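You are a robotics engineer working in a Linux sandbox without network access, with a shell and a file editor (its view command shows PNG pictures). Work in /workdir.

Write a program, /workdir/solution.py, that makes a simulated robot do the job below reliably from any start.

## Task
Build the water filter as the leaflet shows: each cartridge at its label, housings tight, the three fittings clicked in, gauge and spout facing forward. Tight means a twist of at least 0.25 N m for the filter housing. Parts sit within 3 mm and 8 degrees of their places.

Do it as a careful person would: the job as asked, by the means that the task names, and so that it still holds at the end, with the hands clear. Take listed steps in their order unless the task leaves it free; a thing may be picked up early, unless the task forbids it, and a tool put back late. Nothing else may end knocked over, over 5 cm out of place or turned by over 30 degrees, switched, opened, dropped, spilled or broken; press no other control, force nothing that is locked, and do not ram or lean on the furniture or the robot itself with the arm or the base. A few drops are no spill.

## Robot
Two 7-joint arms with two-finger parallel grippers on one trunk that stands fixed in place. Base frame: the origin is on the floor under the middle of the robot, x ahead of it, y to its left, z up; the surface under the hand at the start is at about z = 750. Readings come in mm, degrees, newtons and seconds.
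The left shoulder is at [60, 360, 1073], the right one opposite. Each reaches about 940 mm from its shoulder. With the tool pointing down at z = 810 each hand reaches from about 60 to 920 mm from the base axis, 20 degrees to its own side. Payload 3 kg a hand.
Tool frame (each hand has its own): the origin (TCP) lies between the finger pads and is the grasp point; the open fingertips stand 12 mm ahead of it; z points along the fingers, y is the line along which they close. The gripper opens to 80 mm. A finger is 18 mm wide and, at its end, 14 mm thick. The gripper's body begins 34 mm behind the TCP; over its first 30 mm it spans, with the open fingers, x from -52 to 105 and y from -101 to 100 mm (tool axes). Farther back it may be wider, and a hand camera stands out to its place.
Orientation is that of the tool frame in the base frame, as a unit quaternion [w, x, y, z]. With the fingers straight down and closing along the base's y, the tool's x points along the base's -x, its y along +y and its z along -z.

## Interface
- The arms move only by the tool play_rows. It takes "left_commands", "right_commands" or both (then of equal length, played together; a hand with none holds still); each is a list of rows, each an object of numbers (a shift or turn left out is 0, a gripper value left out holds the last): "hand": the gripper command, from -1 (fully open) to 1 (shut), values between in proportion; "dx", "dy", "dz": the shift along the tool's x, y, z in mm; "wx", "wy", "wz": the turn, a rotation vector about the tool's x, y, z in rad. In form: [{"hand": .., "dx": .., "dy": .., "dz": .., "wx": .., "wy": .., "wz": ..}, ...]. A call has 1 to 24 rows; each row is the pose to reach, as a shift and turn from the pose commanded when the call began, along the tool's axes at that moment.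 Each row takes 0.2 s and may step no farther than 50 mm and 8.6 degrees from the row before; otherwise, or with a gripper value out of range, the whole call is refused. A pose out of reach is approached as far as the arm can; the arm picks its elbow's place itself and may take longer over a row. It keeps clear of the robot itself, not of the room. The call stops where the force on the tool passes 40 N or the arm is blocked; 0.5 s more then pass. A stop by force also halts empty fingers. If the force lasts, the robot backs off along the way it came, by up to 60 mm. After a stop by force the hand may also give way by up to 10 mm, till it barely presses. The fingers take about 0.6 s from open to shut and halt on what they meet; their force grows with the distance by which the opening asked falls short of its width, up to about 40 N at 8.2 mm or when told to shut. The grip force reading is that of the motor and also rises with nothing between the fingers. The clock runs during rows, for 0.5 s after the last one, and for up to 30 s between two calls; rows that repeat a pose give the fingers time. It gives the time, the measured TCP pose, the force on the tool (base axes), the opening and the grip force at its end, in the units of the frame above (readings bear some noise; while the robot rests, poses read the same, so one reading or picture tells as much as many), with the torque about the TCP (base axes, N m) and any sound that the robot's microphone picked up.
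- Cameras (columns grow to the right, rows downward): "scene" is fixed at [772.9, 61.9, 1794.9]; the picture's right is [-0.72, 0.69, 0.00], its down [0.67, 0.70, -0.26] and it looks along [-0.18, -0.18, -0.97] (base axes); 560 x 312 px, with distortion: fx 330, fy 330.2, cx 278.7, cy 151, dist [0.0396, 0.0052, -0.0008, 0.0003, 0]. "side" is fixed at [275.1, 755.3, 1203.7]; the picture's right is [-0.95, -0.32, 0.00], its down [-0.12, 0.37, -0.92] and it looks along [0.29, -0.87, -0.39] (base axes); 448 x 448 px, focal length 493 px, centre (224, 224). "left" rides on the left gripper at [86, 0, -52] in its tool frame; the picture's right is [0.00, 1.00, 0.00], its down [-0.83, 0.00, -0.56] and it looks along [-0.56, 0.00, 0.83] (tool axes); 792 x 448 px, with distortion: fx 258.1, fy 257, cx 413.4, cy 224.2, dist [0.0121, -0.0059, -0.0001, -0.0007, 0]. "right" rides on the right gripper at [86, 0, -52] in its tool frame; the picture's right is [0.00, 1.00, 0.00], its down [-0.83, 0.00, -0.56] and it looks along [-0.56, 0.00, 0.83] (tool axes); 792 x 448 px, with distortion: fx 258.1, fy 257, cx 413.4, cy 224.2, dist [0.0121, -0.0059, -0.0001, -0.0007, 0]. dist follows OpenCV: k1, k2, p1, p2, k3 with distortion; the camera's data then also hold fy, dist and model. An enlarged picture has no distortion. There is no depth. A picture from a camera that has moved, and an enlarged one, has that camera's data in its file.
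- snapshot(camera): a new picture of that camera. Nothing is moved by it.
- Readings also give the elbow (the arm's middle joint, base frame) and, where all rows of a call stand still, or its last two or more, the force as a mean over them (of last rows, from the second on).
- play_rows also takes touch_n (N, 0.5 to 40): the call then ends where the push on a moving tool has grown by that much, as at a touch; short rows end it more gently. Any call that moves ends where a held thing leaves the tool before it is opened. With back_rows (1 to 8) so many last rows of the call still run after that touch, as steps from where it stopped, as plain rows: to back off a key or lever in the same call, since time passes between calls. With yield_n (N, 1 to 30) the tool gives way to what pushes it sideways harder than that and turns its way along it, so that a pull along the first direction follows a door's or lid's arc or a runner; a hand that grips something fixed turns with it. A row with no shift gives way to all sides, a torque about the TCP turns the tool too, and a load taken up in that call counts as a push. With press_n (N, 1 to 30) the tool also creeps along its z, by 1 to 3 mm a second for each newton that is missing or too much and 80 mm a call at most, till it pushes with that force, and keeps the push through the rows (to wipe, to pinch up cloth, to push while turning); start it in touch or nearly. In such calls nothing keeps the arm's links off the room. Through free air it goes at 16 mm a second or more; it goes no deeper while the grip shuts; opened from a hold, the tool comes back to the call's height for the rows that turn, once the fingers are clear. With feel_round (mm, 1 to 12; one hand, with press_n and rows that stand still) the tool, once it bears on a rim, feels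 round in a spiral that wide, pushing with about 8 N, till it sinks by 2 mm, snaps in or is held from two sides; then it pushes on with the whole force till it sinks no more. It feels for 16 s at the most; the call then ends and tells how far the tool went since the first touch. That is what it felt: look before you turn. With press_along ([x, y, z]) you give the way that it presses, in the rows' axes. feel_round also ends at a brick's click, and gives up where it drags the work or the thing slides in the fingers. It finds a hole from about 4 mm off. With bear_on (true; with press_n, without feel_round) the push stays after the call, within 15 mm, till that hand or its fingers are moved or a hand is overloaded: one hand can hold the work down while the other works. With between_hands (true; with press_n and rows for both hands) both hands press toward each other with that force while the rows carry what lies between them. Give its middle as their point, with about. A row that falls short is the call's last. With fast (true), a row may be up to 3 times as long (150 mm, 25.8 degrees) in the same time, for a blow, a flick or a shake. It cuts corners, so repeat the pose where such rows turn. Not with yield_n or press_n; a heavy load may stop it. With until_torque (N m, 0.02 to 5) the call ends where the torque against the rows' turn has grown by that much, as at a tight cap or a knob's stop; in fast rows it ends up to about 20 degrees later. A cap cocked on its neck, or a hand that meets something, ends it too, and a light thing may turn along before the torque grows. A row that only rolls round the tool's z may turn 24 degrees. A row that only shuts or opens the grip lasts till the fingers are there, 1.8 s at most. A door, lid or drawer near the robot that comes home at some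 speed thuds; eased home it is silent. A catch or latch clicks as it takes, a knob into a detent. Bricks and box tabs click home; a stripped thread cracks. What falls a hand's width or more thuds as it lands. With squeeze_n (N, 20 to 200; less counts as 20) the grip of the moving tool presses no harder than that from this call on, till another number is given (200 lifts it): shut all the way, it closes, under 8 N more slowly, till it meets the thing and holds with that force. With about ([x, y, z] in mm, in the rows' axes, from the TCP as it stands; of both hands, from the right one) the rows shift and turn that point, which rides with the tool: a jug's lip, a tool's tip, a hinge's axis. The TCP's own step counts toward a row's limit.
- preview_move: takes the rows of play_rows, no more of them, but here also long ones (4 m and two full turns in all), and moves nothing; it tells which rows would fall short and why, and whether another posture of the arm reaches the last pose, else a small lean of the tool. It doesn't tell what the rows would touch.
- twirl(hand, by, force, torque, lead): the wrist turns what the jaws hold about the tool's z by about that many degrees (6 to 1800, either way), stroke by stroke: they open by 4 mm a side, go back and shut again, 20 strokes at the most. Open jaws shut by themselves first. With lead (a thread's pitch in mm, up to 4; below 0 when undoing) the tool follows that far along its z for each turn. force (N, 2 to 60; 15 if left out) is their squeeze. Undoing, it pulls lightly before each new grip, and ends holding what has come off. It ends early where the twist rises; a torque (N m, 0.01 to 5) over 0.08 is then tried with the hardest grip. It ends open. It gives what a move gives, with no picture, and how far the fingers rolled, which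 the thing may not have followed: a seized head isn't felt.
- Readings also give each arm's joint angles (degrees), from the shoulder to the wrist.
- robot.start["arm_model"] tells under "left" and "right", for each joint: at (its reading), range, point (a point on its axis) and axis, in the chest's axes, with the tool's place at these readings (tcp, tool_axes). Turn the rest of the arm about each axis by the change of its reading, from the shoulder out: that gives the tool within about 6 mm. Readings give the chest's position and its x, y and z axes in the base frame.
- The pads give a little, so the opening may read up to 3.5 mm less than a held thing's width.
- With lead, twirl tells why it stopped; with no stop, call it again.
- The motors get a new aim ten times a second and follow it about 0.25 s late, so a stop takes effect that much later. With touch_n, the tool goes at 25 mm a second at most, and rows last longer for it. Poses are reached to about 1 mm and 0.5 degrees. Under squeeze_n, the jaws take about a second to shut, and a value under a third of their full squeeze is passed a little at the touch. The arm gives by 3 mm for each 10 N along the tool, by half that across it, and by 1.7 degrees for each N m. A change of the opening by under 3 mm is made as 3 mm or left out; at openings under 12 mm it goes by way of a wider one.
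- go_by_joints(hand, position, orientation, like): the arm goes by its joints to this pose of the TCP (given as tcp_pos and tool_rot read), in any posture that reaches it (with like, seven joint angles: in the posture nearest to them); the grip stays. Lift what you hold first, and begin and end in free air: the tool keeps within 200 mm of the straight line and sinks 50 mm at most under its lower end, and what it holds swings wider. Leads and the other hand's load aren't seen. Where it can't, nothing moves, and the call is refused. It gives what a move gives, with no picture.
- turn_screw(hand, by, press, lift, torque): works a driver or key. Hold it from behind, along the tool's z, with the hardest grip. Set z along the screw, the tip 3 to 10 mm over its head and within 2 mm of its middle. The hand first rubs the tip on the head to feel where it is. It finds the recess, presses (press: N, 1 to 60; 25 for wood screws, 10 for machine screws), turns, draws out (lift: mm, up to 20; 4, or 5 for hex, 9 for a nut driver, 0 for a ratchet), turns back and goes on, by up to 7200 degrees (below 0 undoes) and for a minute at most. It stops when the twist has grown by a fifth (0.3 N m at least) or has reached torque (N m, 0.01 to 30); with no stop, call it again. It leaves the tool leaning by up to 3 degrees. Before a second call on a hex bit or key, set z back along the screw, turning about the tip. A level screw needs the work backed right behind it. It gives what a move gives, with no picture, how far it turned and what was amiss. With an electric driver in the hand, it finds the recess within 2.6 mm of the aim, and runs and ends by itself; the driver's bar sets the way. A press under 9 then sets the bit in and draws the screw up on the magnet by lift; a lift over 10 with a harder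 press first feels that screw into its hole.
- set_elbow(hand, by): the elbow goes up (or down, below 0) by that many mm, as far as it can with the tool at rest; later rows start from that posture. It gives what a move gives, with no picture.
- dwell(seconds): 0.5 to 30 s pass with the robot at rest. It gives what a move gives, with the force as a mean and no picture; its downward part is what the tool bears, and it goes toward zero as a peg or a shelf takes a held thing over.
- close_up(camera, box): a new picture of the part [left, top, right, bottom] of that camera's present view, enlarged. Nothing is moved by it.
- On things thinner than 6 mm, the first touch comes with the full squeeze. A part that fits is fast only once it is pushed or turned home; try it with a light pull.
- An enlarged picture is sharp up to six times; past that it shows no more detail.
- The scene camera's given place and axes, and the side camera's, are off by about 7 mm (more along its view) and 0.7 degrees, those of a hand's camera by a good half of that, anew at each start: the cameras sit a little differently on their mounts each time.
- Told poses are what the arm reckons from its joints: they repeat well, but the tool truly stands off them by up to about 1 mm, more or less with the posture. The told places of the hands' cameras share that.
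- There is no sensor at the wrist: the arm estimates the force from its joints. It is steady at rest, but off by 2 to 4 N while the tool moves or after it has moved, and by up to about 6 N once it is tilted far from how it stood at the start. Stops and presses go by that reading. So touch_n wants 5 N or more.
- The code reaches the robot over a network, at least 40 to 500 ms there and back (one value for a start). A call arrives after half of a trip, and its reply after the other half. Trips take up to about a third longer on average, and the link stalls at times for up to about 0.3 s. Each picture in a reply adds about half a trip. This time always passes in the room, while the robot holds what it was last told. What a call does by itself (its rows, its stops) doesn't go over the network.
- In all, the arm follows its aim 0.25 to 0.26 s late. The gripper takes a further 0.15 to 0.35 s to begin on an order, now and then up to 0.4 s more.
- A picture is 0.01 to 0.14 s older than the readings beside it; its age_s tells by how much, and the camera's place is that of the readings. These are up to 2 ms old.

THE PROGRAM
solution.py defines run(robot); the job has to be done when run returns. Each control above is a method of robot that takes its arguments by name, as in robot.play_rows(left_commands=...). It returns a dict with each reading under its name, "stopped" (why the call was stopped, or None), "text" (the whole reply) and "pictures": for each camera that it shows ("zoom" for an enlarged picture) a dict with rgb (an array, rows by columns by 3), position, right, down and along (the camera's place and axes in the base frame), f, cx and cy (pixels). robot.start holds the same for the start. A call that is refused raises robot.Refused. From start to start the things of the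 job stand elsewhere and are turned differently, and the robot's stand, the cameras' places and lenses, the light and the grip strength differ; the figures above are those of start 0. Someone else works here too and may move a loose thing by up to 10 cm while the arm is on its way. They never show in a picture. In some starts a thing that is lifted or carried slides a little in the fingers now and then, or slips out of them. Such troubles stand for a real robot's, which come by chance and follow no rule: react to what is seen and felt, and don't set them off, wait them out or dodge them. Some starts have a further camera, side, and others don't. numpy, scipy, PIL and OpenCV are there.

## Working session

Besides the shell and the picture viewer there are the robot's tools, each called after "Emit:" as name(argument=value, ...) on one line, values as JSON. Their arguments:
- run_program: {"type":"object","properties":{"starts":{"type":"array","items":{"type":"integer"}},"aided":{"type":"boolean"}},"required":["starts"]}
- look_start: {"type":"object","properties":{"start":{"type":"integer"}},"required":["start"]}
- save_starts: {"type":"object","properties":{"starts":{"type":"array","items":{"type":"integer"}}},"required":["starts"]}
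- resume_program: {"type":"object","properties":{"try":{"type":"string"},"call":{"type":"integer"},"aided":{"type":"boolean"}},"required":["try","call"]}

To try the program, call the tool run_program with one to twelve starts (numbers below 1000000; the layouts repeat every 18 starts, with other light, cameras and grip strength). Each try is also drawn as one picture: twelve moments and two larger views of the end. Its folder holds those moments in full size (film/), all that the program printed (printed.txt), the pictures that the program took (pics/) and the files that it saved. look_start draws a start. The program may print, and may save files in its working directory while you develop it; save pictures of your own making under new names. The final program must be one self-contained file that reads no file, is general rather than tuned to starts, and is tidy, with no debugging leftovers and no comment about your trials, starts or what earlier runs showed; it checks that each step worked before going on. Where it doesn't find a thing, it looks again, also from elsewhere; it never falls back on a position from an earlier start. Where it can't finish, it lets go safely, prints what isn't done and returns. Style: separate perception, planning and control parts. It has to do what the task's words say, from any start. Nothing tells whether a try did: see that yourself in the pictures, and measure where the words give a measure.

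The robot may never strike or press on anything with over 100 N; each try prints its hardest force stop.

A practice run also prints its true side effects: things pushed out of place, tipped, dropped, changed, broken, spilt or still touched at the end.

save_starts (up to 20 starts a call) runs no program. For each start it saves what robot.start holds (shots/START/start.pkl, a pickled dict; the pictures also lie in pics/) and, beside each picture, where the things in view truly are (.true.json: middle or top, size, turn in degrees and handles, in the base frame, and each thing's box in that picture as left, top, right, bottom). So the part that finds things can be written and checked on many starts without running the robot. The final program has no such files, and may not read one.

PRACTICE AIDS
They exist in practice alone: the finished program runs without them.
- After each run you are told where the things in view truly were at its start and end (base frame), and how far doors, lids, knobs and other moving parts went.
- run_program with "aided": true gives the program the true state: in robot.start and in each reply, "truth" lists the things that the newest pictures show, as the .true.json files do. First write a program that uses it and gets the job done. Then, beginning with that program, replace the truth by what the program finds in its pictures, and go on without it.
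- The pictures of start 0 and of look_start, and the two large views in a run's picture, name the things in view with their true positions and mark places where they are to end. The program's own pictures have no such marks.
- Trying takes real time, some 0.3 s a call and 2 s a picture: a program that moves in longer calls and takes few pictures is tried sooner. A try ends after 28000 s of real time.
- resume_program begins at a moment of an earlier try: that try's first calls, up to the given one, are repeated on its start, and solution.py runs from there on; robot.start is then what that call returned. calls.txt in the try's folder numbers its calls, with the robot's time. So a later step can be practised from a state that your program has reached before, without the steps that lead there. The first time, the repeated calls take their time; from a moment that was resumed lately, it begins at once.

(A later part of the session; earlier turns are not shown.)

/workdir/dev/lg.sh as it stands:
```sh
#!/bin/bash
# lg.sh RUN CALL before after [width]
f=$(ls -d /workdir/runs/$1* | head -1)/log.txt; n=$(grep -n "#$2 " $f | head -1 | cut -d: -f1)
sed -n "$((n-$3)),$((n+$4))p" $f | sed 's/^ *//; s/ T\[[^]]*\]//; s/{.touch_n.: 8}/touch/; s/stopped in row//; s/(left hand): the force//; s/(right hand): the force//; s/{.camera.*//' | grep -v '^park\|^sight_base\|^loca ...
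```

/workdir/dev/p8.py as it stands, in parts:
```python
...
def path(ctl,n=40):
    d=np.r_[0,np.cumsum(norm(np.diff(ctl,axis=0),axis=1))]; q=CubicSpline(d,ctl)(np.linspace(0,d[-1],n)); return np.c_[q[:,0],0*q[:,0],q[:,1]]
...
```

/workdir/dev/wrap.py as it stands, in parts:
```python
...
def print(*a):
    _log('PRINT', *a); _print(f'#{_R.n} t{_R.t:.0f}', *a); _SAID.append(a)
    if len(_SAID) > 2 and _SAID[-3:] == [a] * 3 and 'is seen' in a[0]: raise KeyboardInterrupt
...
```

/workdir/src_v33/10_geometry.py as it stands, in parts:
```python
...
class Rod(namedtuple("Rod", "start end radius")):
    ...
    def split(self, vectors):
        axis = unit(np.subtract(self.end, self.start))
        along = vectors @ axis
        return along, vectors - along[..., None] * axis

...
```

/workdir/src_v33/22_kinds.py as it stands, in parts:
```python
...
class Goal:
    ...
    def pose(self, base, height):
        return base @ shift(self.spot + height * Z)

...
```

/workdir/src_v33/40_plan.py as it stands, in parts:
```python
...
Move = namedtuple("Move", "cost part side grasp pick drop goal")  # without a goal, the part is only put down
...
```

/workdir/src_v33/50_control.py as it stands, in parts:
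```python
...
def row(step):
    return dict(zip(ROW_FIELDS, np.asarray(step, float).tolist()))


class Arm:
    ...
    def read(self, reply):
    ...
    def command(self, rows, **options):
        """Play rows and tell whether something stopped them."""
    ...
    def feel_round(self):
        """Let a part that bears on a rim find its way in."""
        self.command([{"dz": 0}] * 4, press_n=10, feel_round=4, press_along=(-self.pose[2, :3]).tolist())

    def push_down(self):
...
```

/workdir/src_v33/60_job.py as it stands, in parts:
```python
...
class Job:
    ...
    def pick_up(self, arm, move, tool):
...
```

```bash
cd /workdir && cat > dev/a.py <<'E'
import glob,re,sys
import numpy as np
for f in sorted(glob.glob('runs/03[35]*/log.txt')):
    L=open(f).read().split('\n')
    out=[]
    for i,l in enumerate(L):
        m=re.search(r'set_down\(\w+, .*Goal\((spout|gauge|connector)',l)
        if m:
            blk=[]
            for x in L[i+1:]:
                if 'let_go' in x or 'PRINT' in x: break
                blk.append(x)
            t='\n'.join(blk)
            out.append(m[1][:3]+':'+'R'*t.count('feel_round()')+('P' if 'push_down' in t else '')+str(re.findall(r'look_at_facing.*\n.*yaw(\S+)\] (s\S+)',t) or ''))
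    print(f[5:17],*out)
print()
rows=[]
for f in sorted(glob.glob('runs/03[35]*/log.txt')):
    L=open(f).read().split('\n')
    for i,l in enumerate(L):
        if 'pick_up(' in l and 'Move(ring' in l and 'w4.5' in l:
            calls=[]
            for x in L[i+1:i+9]:
                if ' -> ' not in x: break
                calls.append(x)
                if 'hand1.00' in x: break
            if 'hand1.00' not in calls[-1]: continue
            feel=[c for c in calls if 'touch' in c][-1]
            z=lambda c:float(re.search(r'-> \[\S+ \S+ (\S+)\]',c)[1]); F=lambda c:float(re.search(r'F\[\S+ \S+ (\S+)\]',c)[1])
            rows.append(('STOP' in feel,z(feel),F(feel),z(calls[-2])-z(feel),F(calls[-2]),'STOP' in calls[-1],float(re.search(r'\] w(\S+)',calls[-1])[1])))
R=np.array(rows,float); np.set_printoptions(precision=2,suppress=True,linewidth=200)
for s in (0,1):
    r=R[R[:,0]==s]; print(s,len(r)); print(np.percentile(r,[0,10,50,90,100],axis=0))
E
python dev/a.py
```

```text
033_start102 gau:P con:P spo:P[('-0.2', 's0.77')]
033_start103 gau:P con:P spo:P[('1.1', 's0.54')]
033_start90/ gau:P con:P spo:P[('-0.6', 's0.71')]
033_start91/ gau:P con:P spo:P[('0.6', 's0.68')]
033_start92/ gau:P con:P spo:P[('-0.8', 's0.42')]
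033_start93/ gau:P con:P spo:P[('0.0', 's0.70')]
033_start94/ gau:P con:P spo:RP[('0.3', 's0.65')]
033_start95/ gau:P con:P spo:P[('0.3', 's0.74')]
033_start96/ gau:P con:P spo:RP[('-1.0', 's0.65')]
033_start97/ gau:P con:P spo:P[('0.4', 's0.72')]
033_start98/ gau:P con:P spo:P[('0.9', 's0.67')]
033_start99/ gau:P con:P spo:RP[('-2.2', 's0.44')]
035_start114 gau:P con:P spo:RP[('0.6', 's0.56')]
035_start115 gau:P con:RP spo:RP[('4.0', 's0.70'), ('-0.1', 's0.72')]
035_start116 gau:R con:P spo:P[('-0.0', 's0.42')]
035_start117 gau:P con:P spo:P[('-0.1', 's0.53')]
035_start118 gau:P con:P spo:RP[('-1.0', 's0.59')]
035_start119 gau:P con:P spo:R
035_start120 gau:P con:RP spo:P[('0.3', 's0.74')]
035_start121 gau:P con:P spo:P[('0.4', 's0.50')]
035_start122 gau:P con:P spo:R
035_start123 gau:P con:P spo:P[('-0.9', 's0.50')]
035_start124 gau:P con:P spo:RP[('0.3', 's0.49')]
035_start130 gau:RP con:P spo:P[('-0.7', 's0.48')]

0 58
[[  0.   772.9   -0.3    0.    -2.1    0.     3.4 ]
 [  0.   775.     2.87   0.     0.67   0.     4.  ]
 [  0.   775.3    5.     0.     3.     0.     4.6 ]
 [  0.   776.33   6.93   0.2    4.86   0.     4.8 ]
 [  0.   777.8   10.1    1.4    6.3    1.     9.6 ]]
1 16
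[[  1.   775.    -0.7   -0.1   -1.4    0.     3.8 ]
 [  1.   775.2    0.1    0.    -0.5    0.     4.4 ]
 [  1.   775.3    1.15   0.1    0.55   0.     4.8 ]
 [  1.   775.8    3.15   1.1    2.95   0.     4.9 ]
 [  1.   776.1    8.3    1.2    3.4    0.     4.9 ]]
```

```bash
cd /workdir && for r in 033_start94 033_start96 033_start99 035_start114 035_start115 035_start116 035_start118 035_start120 035_start124 035_start130; do echo "== $r"; awk '/set_down\(.*Goal\((spout|gauge|connector)/{f=1} /let_go/{f=0} f' runs/$r/log.txt | grep -B1 -A7 "feel_round()" | grep " -> " | sed 's/^ *//; s/ T\[[^]]*\]//; s/{[^}]*}//; s/stopped in row.*force//' | cut -c1-150 | head -5; done
```

```text
== 033_start94
#653 t1188 r 7r dx0.63 dy-0.02 dz15.72 wx-0.00  -> [767.2, -124.9, 890.7] F[1.2, -1.1, -1.7] w9.3 STOP 
#654 t1192 r 4r   -> [767.4, -124.6, 881.1] F[0.8, 0.5, 2.2] w9.3 STOP stopped in row 4 (right hand): it sank a
#655 t1193 r 4r dx-0.04 dy0.01 dz5.22  -> [767.4, -124.5, 881.1] F[1.3, 0.9, 1.9] w9.3 STOP 
== 033_start96
#610 t1118 r 7r dx-0.18 dy-0.09 dz15.39  -> [770.2, -75.5, 891.0] F[-1.2, -0.9, 2.8] w9.4 STOP 
#611 t1122 r 4r   -> [770.0, -76.5, 881.0] F[-1.4, -1.3, 1.5] w9.4 STOP stopped in row 4 (right hand): it sank a
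#612 t1123 r 4r dx-0.01 dy-0.05 dz4.89  -> [770.3, -76.3, 880.8] F[-2.7, -2.0, 8.2] w9.4 
== 033_start99
#639 t1101 r 6r dx-0.17 dy0.38 dz13.87 wx0.01  -> [669.8, -124.1, 890.2] F[-0.4, 0.6, 0.6] w9.1 STOP 
#640 t1104 r 4r   -> [670.0, -123.2, 881.0] F[-0.8, 0.6, 1.9] w9.1 STOP stopped in row 4 (right hand): it sank a
#641 t1105 r 3r dx-0.03 dy0.05 dz4.47  -> [670.2, -123.0, 881.0] F[-0.4, 2.0, 2.6] w9.1 STOP 
== 035_start114
#610 t1187 r 7r dx-0.39 dy-0.25 dz14.72  -> [768.9, -75.2, 890.2] F[0.9, 0.8, 1.1] w9.2 STOP 
#611 t1191 r 4r   -> [768.7, -75.7, 880.7] F[2.3, 1.5, 1.3] w9.2 STOP stopped in row 4 (right hand): it sank a
#612 t1192 r 4r dx0.02 dy-0.05 dz4.92  -> [769.0, -75.3, 880.4] F[0.3, 0.7, 8.3] w9.2 
== 035_start115
#542 t953 l 7r dx13.29 dy0.44 dz13.15  -> [621.5, 160.8, 825.0] F[-0.7, -0.3, -0.4] w14.8 STOP  
#543 t961 l 4r   -> [619.9, 162.7, 818.3] F[-2.0, 0.1, -0.9] w14.8 STOP stopped in row 4 (left hand): it sank an
#544 t962 l 5r dx8.02 dy-0.06 dz7.81  -> [620.3, 162.5, 818.4] F[-1.1, -1.2, -0.4] w14.8 STOP  
#545 t963 l 2r dx1.44 dy-0.02 dz1.39  -> [620.4, 162.5, 818.4] F[-3.0, -1.2, 4.7] w14.8 
#546 t964 l 2r dx1.44 dy-0.02 dz1.39  -> [620.4, 162.6, 818.2] F[-4.3, -0.8, 9.3] w14.8 
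== 035_start116
#599 t1044 l 7r dx2.68 dy-0.49 dz15.30 wy0.01  -> [776.5, 204.0, 843.0] F[4.1, 2.0, -1.2] w15.5 STOP  
#600 t1048 l 4r   -> [776.8, 205.6, 831.9] F[-1.6, 1.0, 0.3] w15.5 STOP stopped in row 4 (left hand): it sank an heard: snap
#601 t1050 l 3r dx1.22 dz4.51  -> [776.8, 205.6, 831.9] F[-0.5, 0.3, -1.2] w15.5 STOP  
#634 t1116 l 23r dx81.70 dy-167.84 dz-68.93 wx0.01 wy-1.16 wz1.66  -> [727.3, 197.1, 892.2] F[-0.3, 0.1, 1.6] w14.9 
#635 t1117 l 2r dx-6.56 dy-0.64 dz5.83 wx-0.03 wy-0.04 wz0.09  -> [732.1, 189.2, 893.4] F[1.8, 0.2, 0.1] w14.9 
== 035_start118
#571 t1065 r 7r dx0.14 dy-0.27 dz15.61 wy-0.01  -> [719.6, -175.0, 891.4] F[-0.2, -0.6, -0.9] w9.4 STOP 
#572 t1068 r 4r   -> [720.1, -176.3, 881.6] F[1.2, 0.2, 0.3] w9.4 STOP stopped in row 4 (right hand): it sank a
#573 t1070 r 4r dx0.01 dy-0.02 dz5.51  -> [720.2, -176.1, 881.6] F[0.1, -0.2, 0.1] w9.4 STOP 
== 035_start120
#535 t935 l 7r dx11.42 dy-0.08 dz11.54 wy0.01  -> [718.9, 212.0, 822.8] F[2.9, -1.5, 0.6] w14.8 STOP  
#536 t940 l 4r   -> [718.9, 211.7, 816.3] F[1.6, -0.7, 1.4] w14.8 STOP stopped in row 4 (left hand): it sank an
#537 t941 l 5r dx6.94 dy-0.01 dz6.82  -> [718.8, 211.7, 816.3] F[2.7, -0.7, 0.5] w14.8 STOP  
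#538 t942 l 2r dx1.43 dz1.40  -> [718.8, 211.8, 816.3] F[1.2, -0.4, 4.6] w14.8 
#539 t943 l 2r dx1.43 dz1.40  -> [718.8, 211.8, 816.3] F[0.1, -0.3, 8.7] w14.8 
== 035_start124
#574 t1011 r 6r dx-0.21 dy0.02 dz14.40  -> [619.2, -24.3, 890.9] F[1.1, 0.8, -0.4] w9.2 STOP 
#575 t1014 r 4r   -> [620.5, -24.1, 881.5] F[-0.9, 0.8, 0.9] w9.2 STOP stopped in row 4 (right hand): it sank a
#576 t1015 r 4r dx-0.07 dy0.03 dz5.10  -> [620.5, -24.1, 881.5] F[-0.9, 0.8, 0.3] w9.2 STOP 
== 035_start130
#568 t1060 l 7r dx4.61 dy-0.04 dz15.65 wz-0.01  -> [827.2, 155.5, 843.5] F[-2.3, -1.9, -1.2] w15.7 STOP  
#569 t1063 l 4r   -> [826.8, 156.3, 834.1] F[-0.6, -0.6, 1.6] w15.7 STOP stopped in row 4 (left hand): it sank an
#570 t1064 l 5r dx1.93 dy-0.03 dz6.64  -> [826.8, 156.3, 834.1] F[-1.1, -0.3, 1.5] w15.7 STOP  
#571 t1065 l 2r dx0.56 dy-0.01 dz1.92  -> [826.9, 156.3, 834.0] F[-1.9, -0.1, 4.1] w15.7 
#572 t1066 l 2r dx0.56 dy-0.01 dz1.92  -> [826.9, 156.3, 833.9] F[-3.2, 0.2, 7.2] w15.7 
```

```bash
cd /workdir && dev/lg.sh 035_start116 252 8 3 250; dev/lg.sh 035_start116 277 24 3 250 | grep -v "^#.*preview\|in_reach\|= True"; grep -n "cap\[" runs/035_start116/log.txt | sed -n 1,60p | grep -i "true" | cut -c1-170
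```

```text
= [799.5 -235.2 834.0 z[0.254, 0.44, -0.861] yaw-120.5]
pick_up(right, Move(housing[799.5, -234.8, 802.5] z[-0.0, -0.01, 1.0] yaw-1 s0.62 right cost7.6 slant30 w54 pick[799.4 -235.5 834.0 z[0.253, 0.431, -0.866] yaw-120.4] drop[757.6 148.5 872.5 z[0.322, 0.384, -0.865] yaw-129.7] GOAL), [799.5 -235.2 834.
#248 t374 r 1r dx-0.20 dy0.08 dz-0.11 wy-0.01  -> [790.7, -249.6, 908.8] F[-0.9, 0.3, 2.1] w67.7 
#249 t378 r 20r dx23.18 dy-0.30 dz73.84 touch -> [800.4, -234.4, 833.6] F[-2.3, -2.2, 0.5] w67.7 
#250 t380 r 1r hand1.00  -> [800.4, -234.5, 833.8] F[-3.1, -0.1, 1.2] w54.5 
#251 t382 r 4r dx-8.40 dy-0.12 dz-13.71 touch -> [800.0, -234.4, 849.7] F[-1.5, -1.3, -0.9] w54.5 
set_down(right, [757.8 148.5 793.5 z[-0.002, 0.0, 1.0] yaw50.2], Goal(housing y85 open 0))
sight_target(right, [757.8 148.5 793.5 z[-0.002, 0.0, 1.0] yaw50.2], Goal(housing y85 open 0))
#252 t384 r 21r dx-341.84 dy230.27 dz62.21 wx0.09 wy0.01 wz0.14  -> [798.7, -224.6, 947.9] F[-1.5, -1.6, 2.6] w0.0 STOP  8 (right hand): the held 
PRINT Setback: a part slipped out of the fingers.
make_safe()
#253 t385 r 1r hand0.70  -> [798.7, -224.9, 948.0] F[-1.5, -2.4, 2.1] w11.9 
= Move(housing[815.2, -247.8, 802.5] z[0.0, 0.0, 1.0] yaw-0 s0.62 right cost7.6 slant30 w54 pick[815.2 -247.8 834.0 z[0.324, 0.38, -0.866] yaw-130.5] drop[757.6 148.5 872.5 z[0.322, 0.384, -0.865] yaw-129.7] GOAL) cpu4
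carry_out(Move(housing[815.2, -247.8, 802.5] z[0.0, 0.0, 1.0] yaw-0 s0.62 right cost7.6 slant30 w54 pick[815.2 -247.8 834.0 z[0.324, 0.38, -0.866] yaw-130.5] drop[757.6 148.5 872.5 z[0.322, 0.384, -0.865] yaw-129.7] GOAL))
aim(right, Move(housing[815.2, -247.8, 802.5] z[0.0, 0.0, 1.0] yaw-0 s0.62 right cost7.6 slant30 w54 pick[815.2 -247.8 834.0 z[0.324, 0.38, -0.866] yaw-130.5] drop[757.6 148.5 872.5 z[0.322, 0.384, -0.865] yaw-129.7] GOAL))
#268 t432 r 8r dx-69.31 dy-122.67 dz100.60 wx-0.11 wy-0.52 wz-0.42  -> [857.6, -305.9, 908.6] F[-0.5, -0.2, 0.7] w11.9 
#269 t433 r 1r hand-0.70  -> [857.6, -305.7, 908.8] F[-0.5, -0.1, 0.8] w68.0 
#270 close_up pic79 
#271 t434 r 2r dx0.05 dy69.93 dz-0.17  -> [804.6, -261.2, 909.2] F[-0.2, -1.0, 1.1] w68.0 
#272 close_up pic80 
look_closely(housing[815.2, -247.8, 802.5] z[0.0, 0.0, 1.0] yaw-0 s0.62)
= housing[813.9, -247.4, 802.7] z[-0.01, -0.02, 1.0] yaw-1 s0.66 | true [814.0, -248.0, 802.0] err [-0.08  0.62  0.72]
= [813.7 -247.9 834.2 z[0.33, 0.395, -0.858] yaw-130.7]
pick_up(right, Move(housing[813.9, -247.4, 802.7] z[-0.01, -0.02, 1.0] yaw-1 s0.62 right cost7.6 slant30 w54 pick[815.2 -247.8 834.0 z[0.324, 0.38, -0.866] yaw-130.5] drop[757.6 148.5 872.5 z[0.322, 0.384, -0.865] yaw-129.7] GOAL), [813.7 -247.9 834.
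#273 t436 r 1r dx1.09 dy1.06 dz-1.14 wx-0.01 wy-0.01  -> [803.2, -261.0, 910.1] F[-0.5, 1.9, 2.3] w68.0 
#274 t440 r 20r dx23.76 dy-0.13 dz74.11 touch -> [813.4, -246.8, 833.9] F[1.1, 0.4, 0.4] w68.0 
#275 t442 r 1r hand1.00  -> [814.1, -246.9, 833.8] F[0.4, 0.1, 0.7] w54.8 
#276 t443 r 4r dx-8.46 dy0.10 dz-13.49 touch -> [814.2, -246.5, 849.4] F[-1.9, -1.8, -2.3] w54.8 
set_down(right, [757.8 148.5 793.5 z[-0.002, 0.0, 1.0] yaw50.2], Goal(housing y85 open 0))
sight_target(right, [757.8 148.5 793.5 z[-0.002, 0.0, 1.0] yaw50.2], Goal(housing y85 open 0))
#277 t445 r 21r dx-302.39 dy302.69 dz41.53 wy0.02 wz-0.01  -> [813.9, -246.5, 928.1] F[-0.3, -0.8, 1.9] w43.2 STOP  6 (right hand): the held 
PRINT Setback: a part slipped out of the fingers.
make_safe()
#278 t446 r 1r hand-0.38  -> [814.1, -246.5, 928.0] F[0.2, -0.2, 1.8] w55.4 
426:      = cap[745.4, 361.0, 761.2] z[-0.0, 0.0, 1.0] yaw-0 s0.95 | true [744.0, 362.0, 761.0] err [ 1.39 -0.99  0.21]
474:      = cap[646.1, 279.6, 761.3] z[-0.0, 0.0, 1.0] yaw0 s0.87 | true [645.0, 280.0, 761.0] err [ 1.11 -0.43  0.25]
522:      = cap[646.4, 364.0, 761.4] z[-0.0, 0.0, 1.0] yaw-0 s0.94 | true [645.0, 365.0, 761.0] err [ 1.4  -0.99  0.4 ]
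```

```bash
cd /workdir && python - <<'E'
import sys; sys.path.insert(0,'dev')
p='src/50_control.py'; s=open(p).read()
old='''        """Let a part that bears on a rim find its way in."""
        self.command([{"dz": 0}] * 4, press_n=10, feel_round=4, press_along=(-self.pose[2, :3]).tolist())
'''
new='''        """Let a part that bears on a rim find its way in; then ease off."""
        down = -self.pose[2, :3]
        self.command([{"dz": 0}] * 4, press_n=10, feel_round=4, press_along=down.tolist())
        self.command([row(-2.5 * down)])
'''
assert s.count(old)==1; open(p,'w').write(s.replace(old,new))
E
grep -n "STATE" runs/035_start119/log.txt | tail -2; grep -n "STATE" runs/035_start122/log.txt | tail -2; python dev/build.py resume=035_start119:575
```

```text
1143:STATE 538 t1025 done 13
1196:STATE 567 t1085 done 14
1172:STATE 555 t1094 done 13
1226:STATE 585 t1157 done 14
resume at 567
```

Emit:
resume_program(try="035_start119", call=567, aided=true)

```text
start 119: the program ran to its end; ended at 1136 s after 34 calls; force stops 0; side effects: none; picture: runs/036_start119/film.png
truly, at the start (base frame, mm): sealing ring middle [495.0, 100.0, 765.0], turned -90.0 degrees; sediment cartridge middle [776.0, 194.0, 791.0], turned 78.0 degrees; end cap middle [625.0, 310.0, 761.0], turned -90.0 degrees; sealing ring middle [495.0, 15.0, 765.0], turned -90.0 degrees; carbon cartridge middle [630.0, 230.0, 793.0], turned -90.0 degrees; end cap middle [547.0, 299.0, 761.0], turned 132.0 degrees; sealing ring middle [495.0, -70.0, 765.0], turned -90.0 degrees; mineral cartridge middle [710.0, 310.0, 793.0], turned -90.0 degrees; end cap middle [545.0, 230.0, 761.0], turned -90.0 degrees; filter housing middle [700.0, -200.0, 802.0], turned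 -90.0 degrees; filter housing middle [727.0, -319.0, 782.0], turned -1.0 degrees; filter housing middle [559.0, -277.0, 783.0], turned -91.0 degrees; hose connector middle [541.0, 170.0, 763.0], turned 101.0 degrees; pressure gauge middle [465.0, 270.0, 787.0], turned -90.0 degrees; spout middle [492.0, -220.0, 815.0], turned -90.0 degrees; filter kit board middle [590.0, 15.0, 759.0], turned -90.0 degrees
truly, at the end (base frame, mm): sealing ring middle [658.0, -70.0, 783.0], turned -69.0 degrees; sediment cartridge middle [657.0, 99.0, 833.0], turned 46.0 degrees; end cap middle [657.0, -70.0, 868.0], turned -130.0 degrees; sealing ring middle [657.0, 99.0, 783.0], turned -78.0 degrees; carbon cartridge middle [657.0, 15.0, 833.0], turned -120.0 degrees; end cap middle [657.0, 100.0, 868.0], turned 102.0 degrees; sealing ring middle [658.0, 16.0, 783.0], turned -99.0 degrees; mineral cartridge middle [657.0, -70.0, 833.0], turned -151.0 degrees; end cap middle [657.0, 16.0, 868.0], turned -80.0 degrees; filter housing middle [657.0, 100.0, 833.0], turned -28.0 degrees; filter housing middle [657.0, -70.0, 833.0], turned -18.0 degrees; filter housing middle [657.0, 15.0, 833.0], turned -79.0 degrees; hose connector middle [623.0, 156.0, 805.0], turned 103.0 degrees; pressure gauge middle [677.0, 155.0, 813.0], turned -90.0 degrees; spout middle [597.0, -125.0, 842.0], turned -90.0 degrees; spray bottle trigger middle [680.0, -608.0, 975.0], turned to -0.0 degrees (shut 0.0, open 20.0)
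truly, parts that move: spray bottle trigger turns from 0 (shut) to 20 (open) degrees: -0 at the start, -0 to -0 on the way, -0 at the end; red hot water paddle turns from 0 (shut) to 20 (open) degrees: -0 at the start, -0 to -0 on the way, -0 at the end
#601 t1136 The water filter is built.
calls 601 pics 5 t 1136 cpu 3
```

```bash
cd /workdir && grep -A40 "^ *set_down" runs/036_start119/log.txt | grep -v "park\|locate\|sight_base" | sed 's/^ *//; s/ T\[[^]]*\]//; s/{[^}]*}//; s/stopped in row.*force//' | cut -c1-170 | head -34
```

```text
set_down(right, [624.1 -126.0 783.0 z[-0.001, -0.001, 1.0] yaw0.1], Goal(spout y-140 open 0))
sight_target(right, [624.1 -126.0 783.0 z[-0.001, -0.001, 1.0] yaw0.1], Goal(spout y-140 open 0))
#583 t1111 r 9r dx-129.51 dy94.07 dz-44.26 wy-0.01  -> [645.2, -125.8, 912.7] F[-1.2, -0.7, -1.3] w9.4 
#584 close_up pic3 
look_at_held(spout, [-4.2 0.0 98.6 z[0.001, -0.001, -1.0] yaw-179.8], [515.5 -221.2 855.1 z[-0.013, 0.001, -1.0] yaw-179.8])
= [-4.2 0.0 98.6 z[0.001, -0.001, -1.0] yaw-179.8] s0.50
#585 close_up pic4 
= [657.3 13.8 781.6 z[-0.002, -0.002, 1.0] yaw-0.3] s0.73
= [622.6 -126.2 783.3 z[-0.002, -0.002, 1.0] yaw-0.3]
#586 t1114 r 2r dx26.58 dy-0.20 dz0.44 wz0.01  -> [618.6, -125.8, 911.9] F[1.4, -0.6, -0.8] w9.4 
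#587 t1116 r 11r dx-0.13 dy-0.02 dz36.73  -> [618.4, -125.5, 890.3] F[0.5, 0.2, 1.2] w9.4 STOP 
#588 t1117 r 6r dx-0.65 dy-0.30 dz14.77 wy-0.00  -> [618.6, -125.6, 890.3] F[1.2, -0.4, 0.8] w9.4 STOP 
feel_round()
#589 t1121 r 4r   -> [618.7, -125.9, 880.8] F[1.5, 1.5, 4.2] w9.4 STOP stopped in row 4 (right hand): it sank a
#590 t1122 r 1r dx0.01 dz-2.50  -> [618.7, -125.9, 882.7] F[0.5, 1.8, 1.5] w9.4 
#591 t1124 r 5r dx0.00 dz7.60  -> [618.6, -125.6, 881.0] F[0.9, 0.5, 3.1] w9.4 STOP 
face_forward(right, [622.6 -126.2 783.3 z[-0.002, -0.002, 1.0] yaw-0.3])
#592 close_up pic5 
look_at_facing(spout, [622.6 -126.2 782.8 z[-0.002, -0.002, 1.0] yaw-0.3])
= [622.7 -126.2 783.9 z[0.001, 0.001, 1.0] yaw0.3] s0.63
push_down()
#593 t1125 r 2r dz2.00  -> [618.7, -125.5, 880.9] F[0.4, 0.3, 6.9] w9.4 
#594 t1126 r 2r dz2.00  -> [618.9, -125.4, 880.7] F[-0.7, -0.1, 10.9] w9.4 
#595 t1128 r 2r dz2.00  -> [619.4, -125.2, 880.6] F[-1.7, -0.5, 14.6] w9.4 
#596 t1129 r 2r dz2.00  -> [621.0, -126.2, 879.7] F[3.8, -1.5, 15.4] w9.4  heard: snap
#597 t1130 r 1r dx-0.01 dz-6.68  -> [621.0, -126.2, 879.7] F[7.1, 0.3, 1.2] w9.4 
let_go(right, Goal(spout y-140 open 0))
#598 t1131 r 1r hand0.35  -> [621.0, -126.2, 879.6] F[1.0, 0.3, 2.2] w26.1 
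#599 t1133 r 3r dx-0.22 dy-0.33 dz-34.51  -> [618.8, -126.5, 913.4] F[-0.6, -2.8, -0.3] w26.1 
make_safe()
#600 t1134 r 2r dx0.41 dy0.01 dz-30.65  -> [618.8, -126.3, 944.5] F[-0.3, -3.1, 0.5] w26.1 
#601 t1136 r 8r dx187.03 dy-252.81 dz-137.18 wy0.01  -> [431.1, -378.8, 1079.9] F[-0.5, 0.2, -1.4] w26.1 
make_safe()
PRINT The water filter is built.
```

```bash
cd /workdir && rm -rf src_v37 && cp -r src src_v37 && python dev/build.py final && cp solution.py old/final_v37.py && diff old/final_v33.py solution.py; tail -8 solution.py
```

```text
1493,1494c1493,1496
<         """Let a part that bears on a rim find its way in."""
<         self.command([{"dz": 0}] * 4, press_n=10, feel_round=4, press_along=(-self.pose[2, :3]).tolist())
---
>         """Let a part that bears on a rim find its way in; then ease off."""
>         down = -self.pose[2, :3]
>         self.command([{"dz": 0}] * 4, press_n=10, feel_round=4, press_along=down.tolist())
>         self.command([row(-2.5 * down)])

def run(robot):
    job = Job(robot)
    job.build()
    for _ in range(2):
        with contextlib.suppress(Setback):
            job.make_safe()
    print(f"Not done: {', '.join(job.missing())}." if job.missing() else "The water filter is built.")
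```

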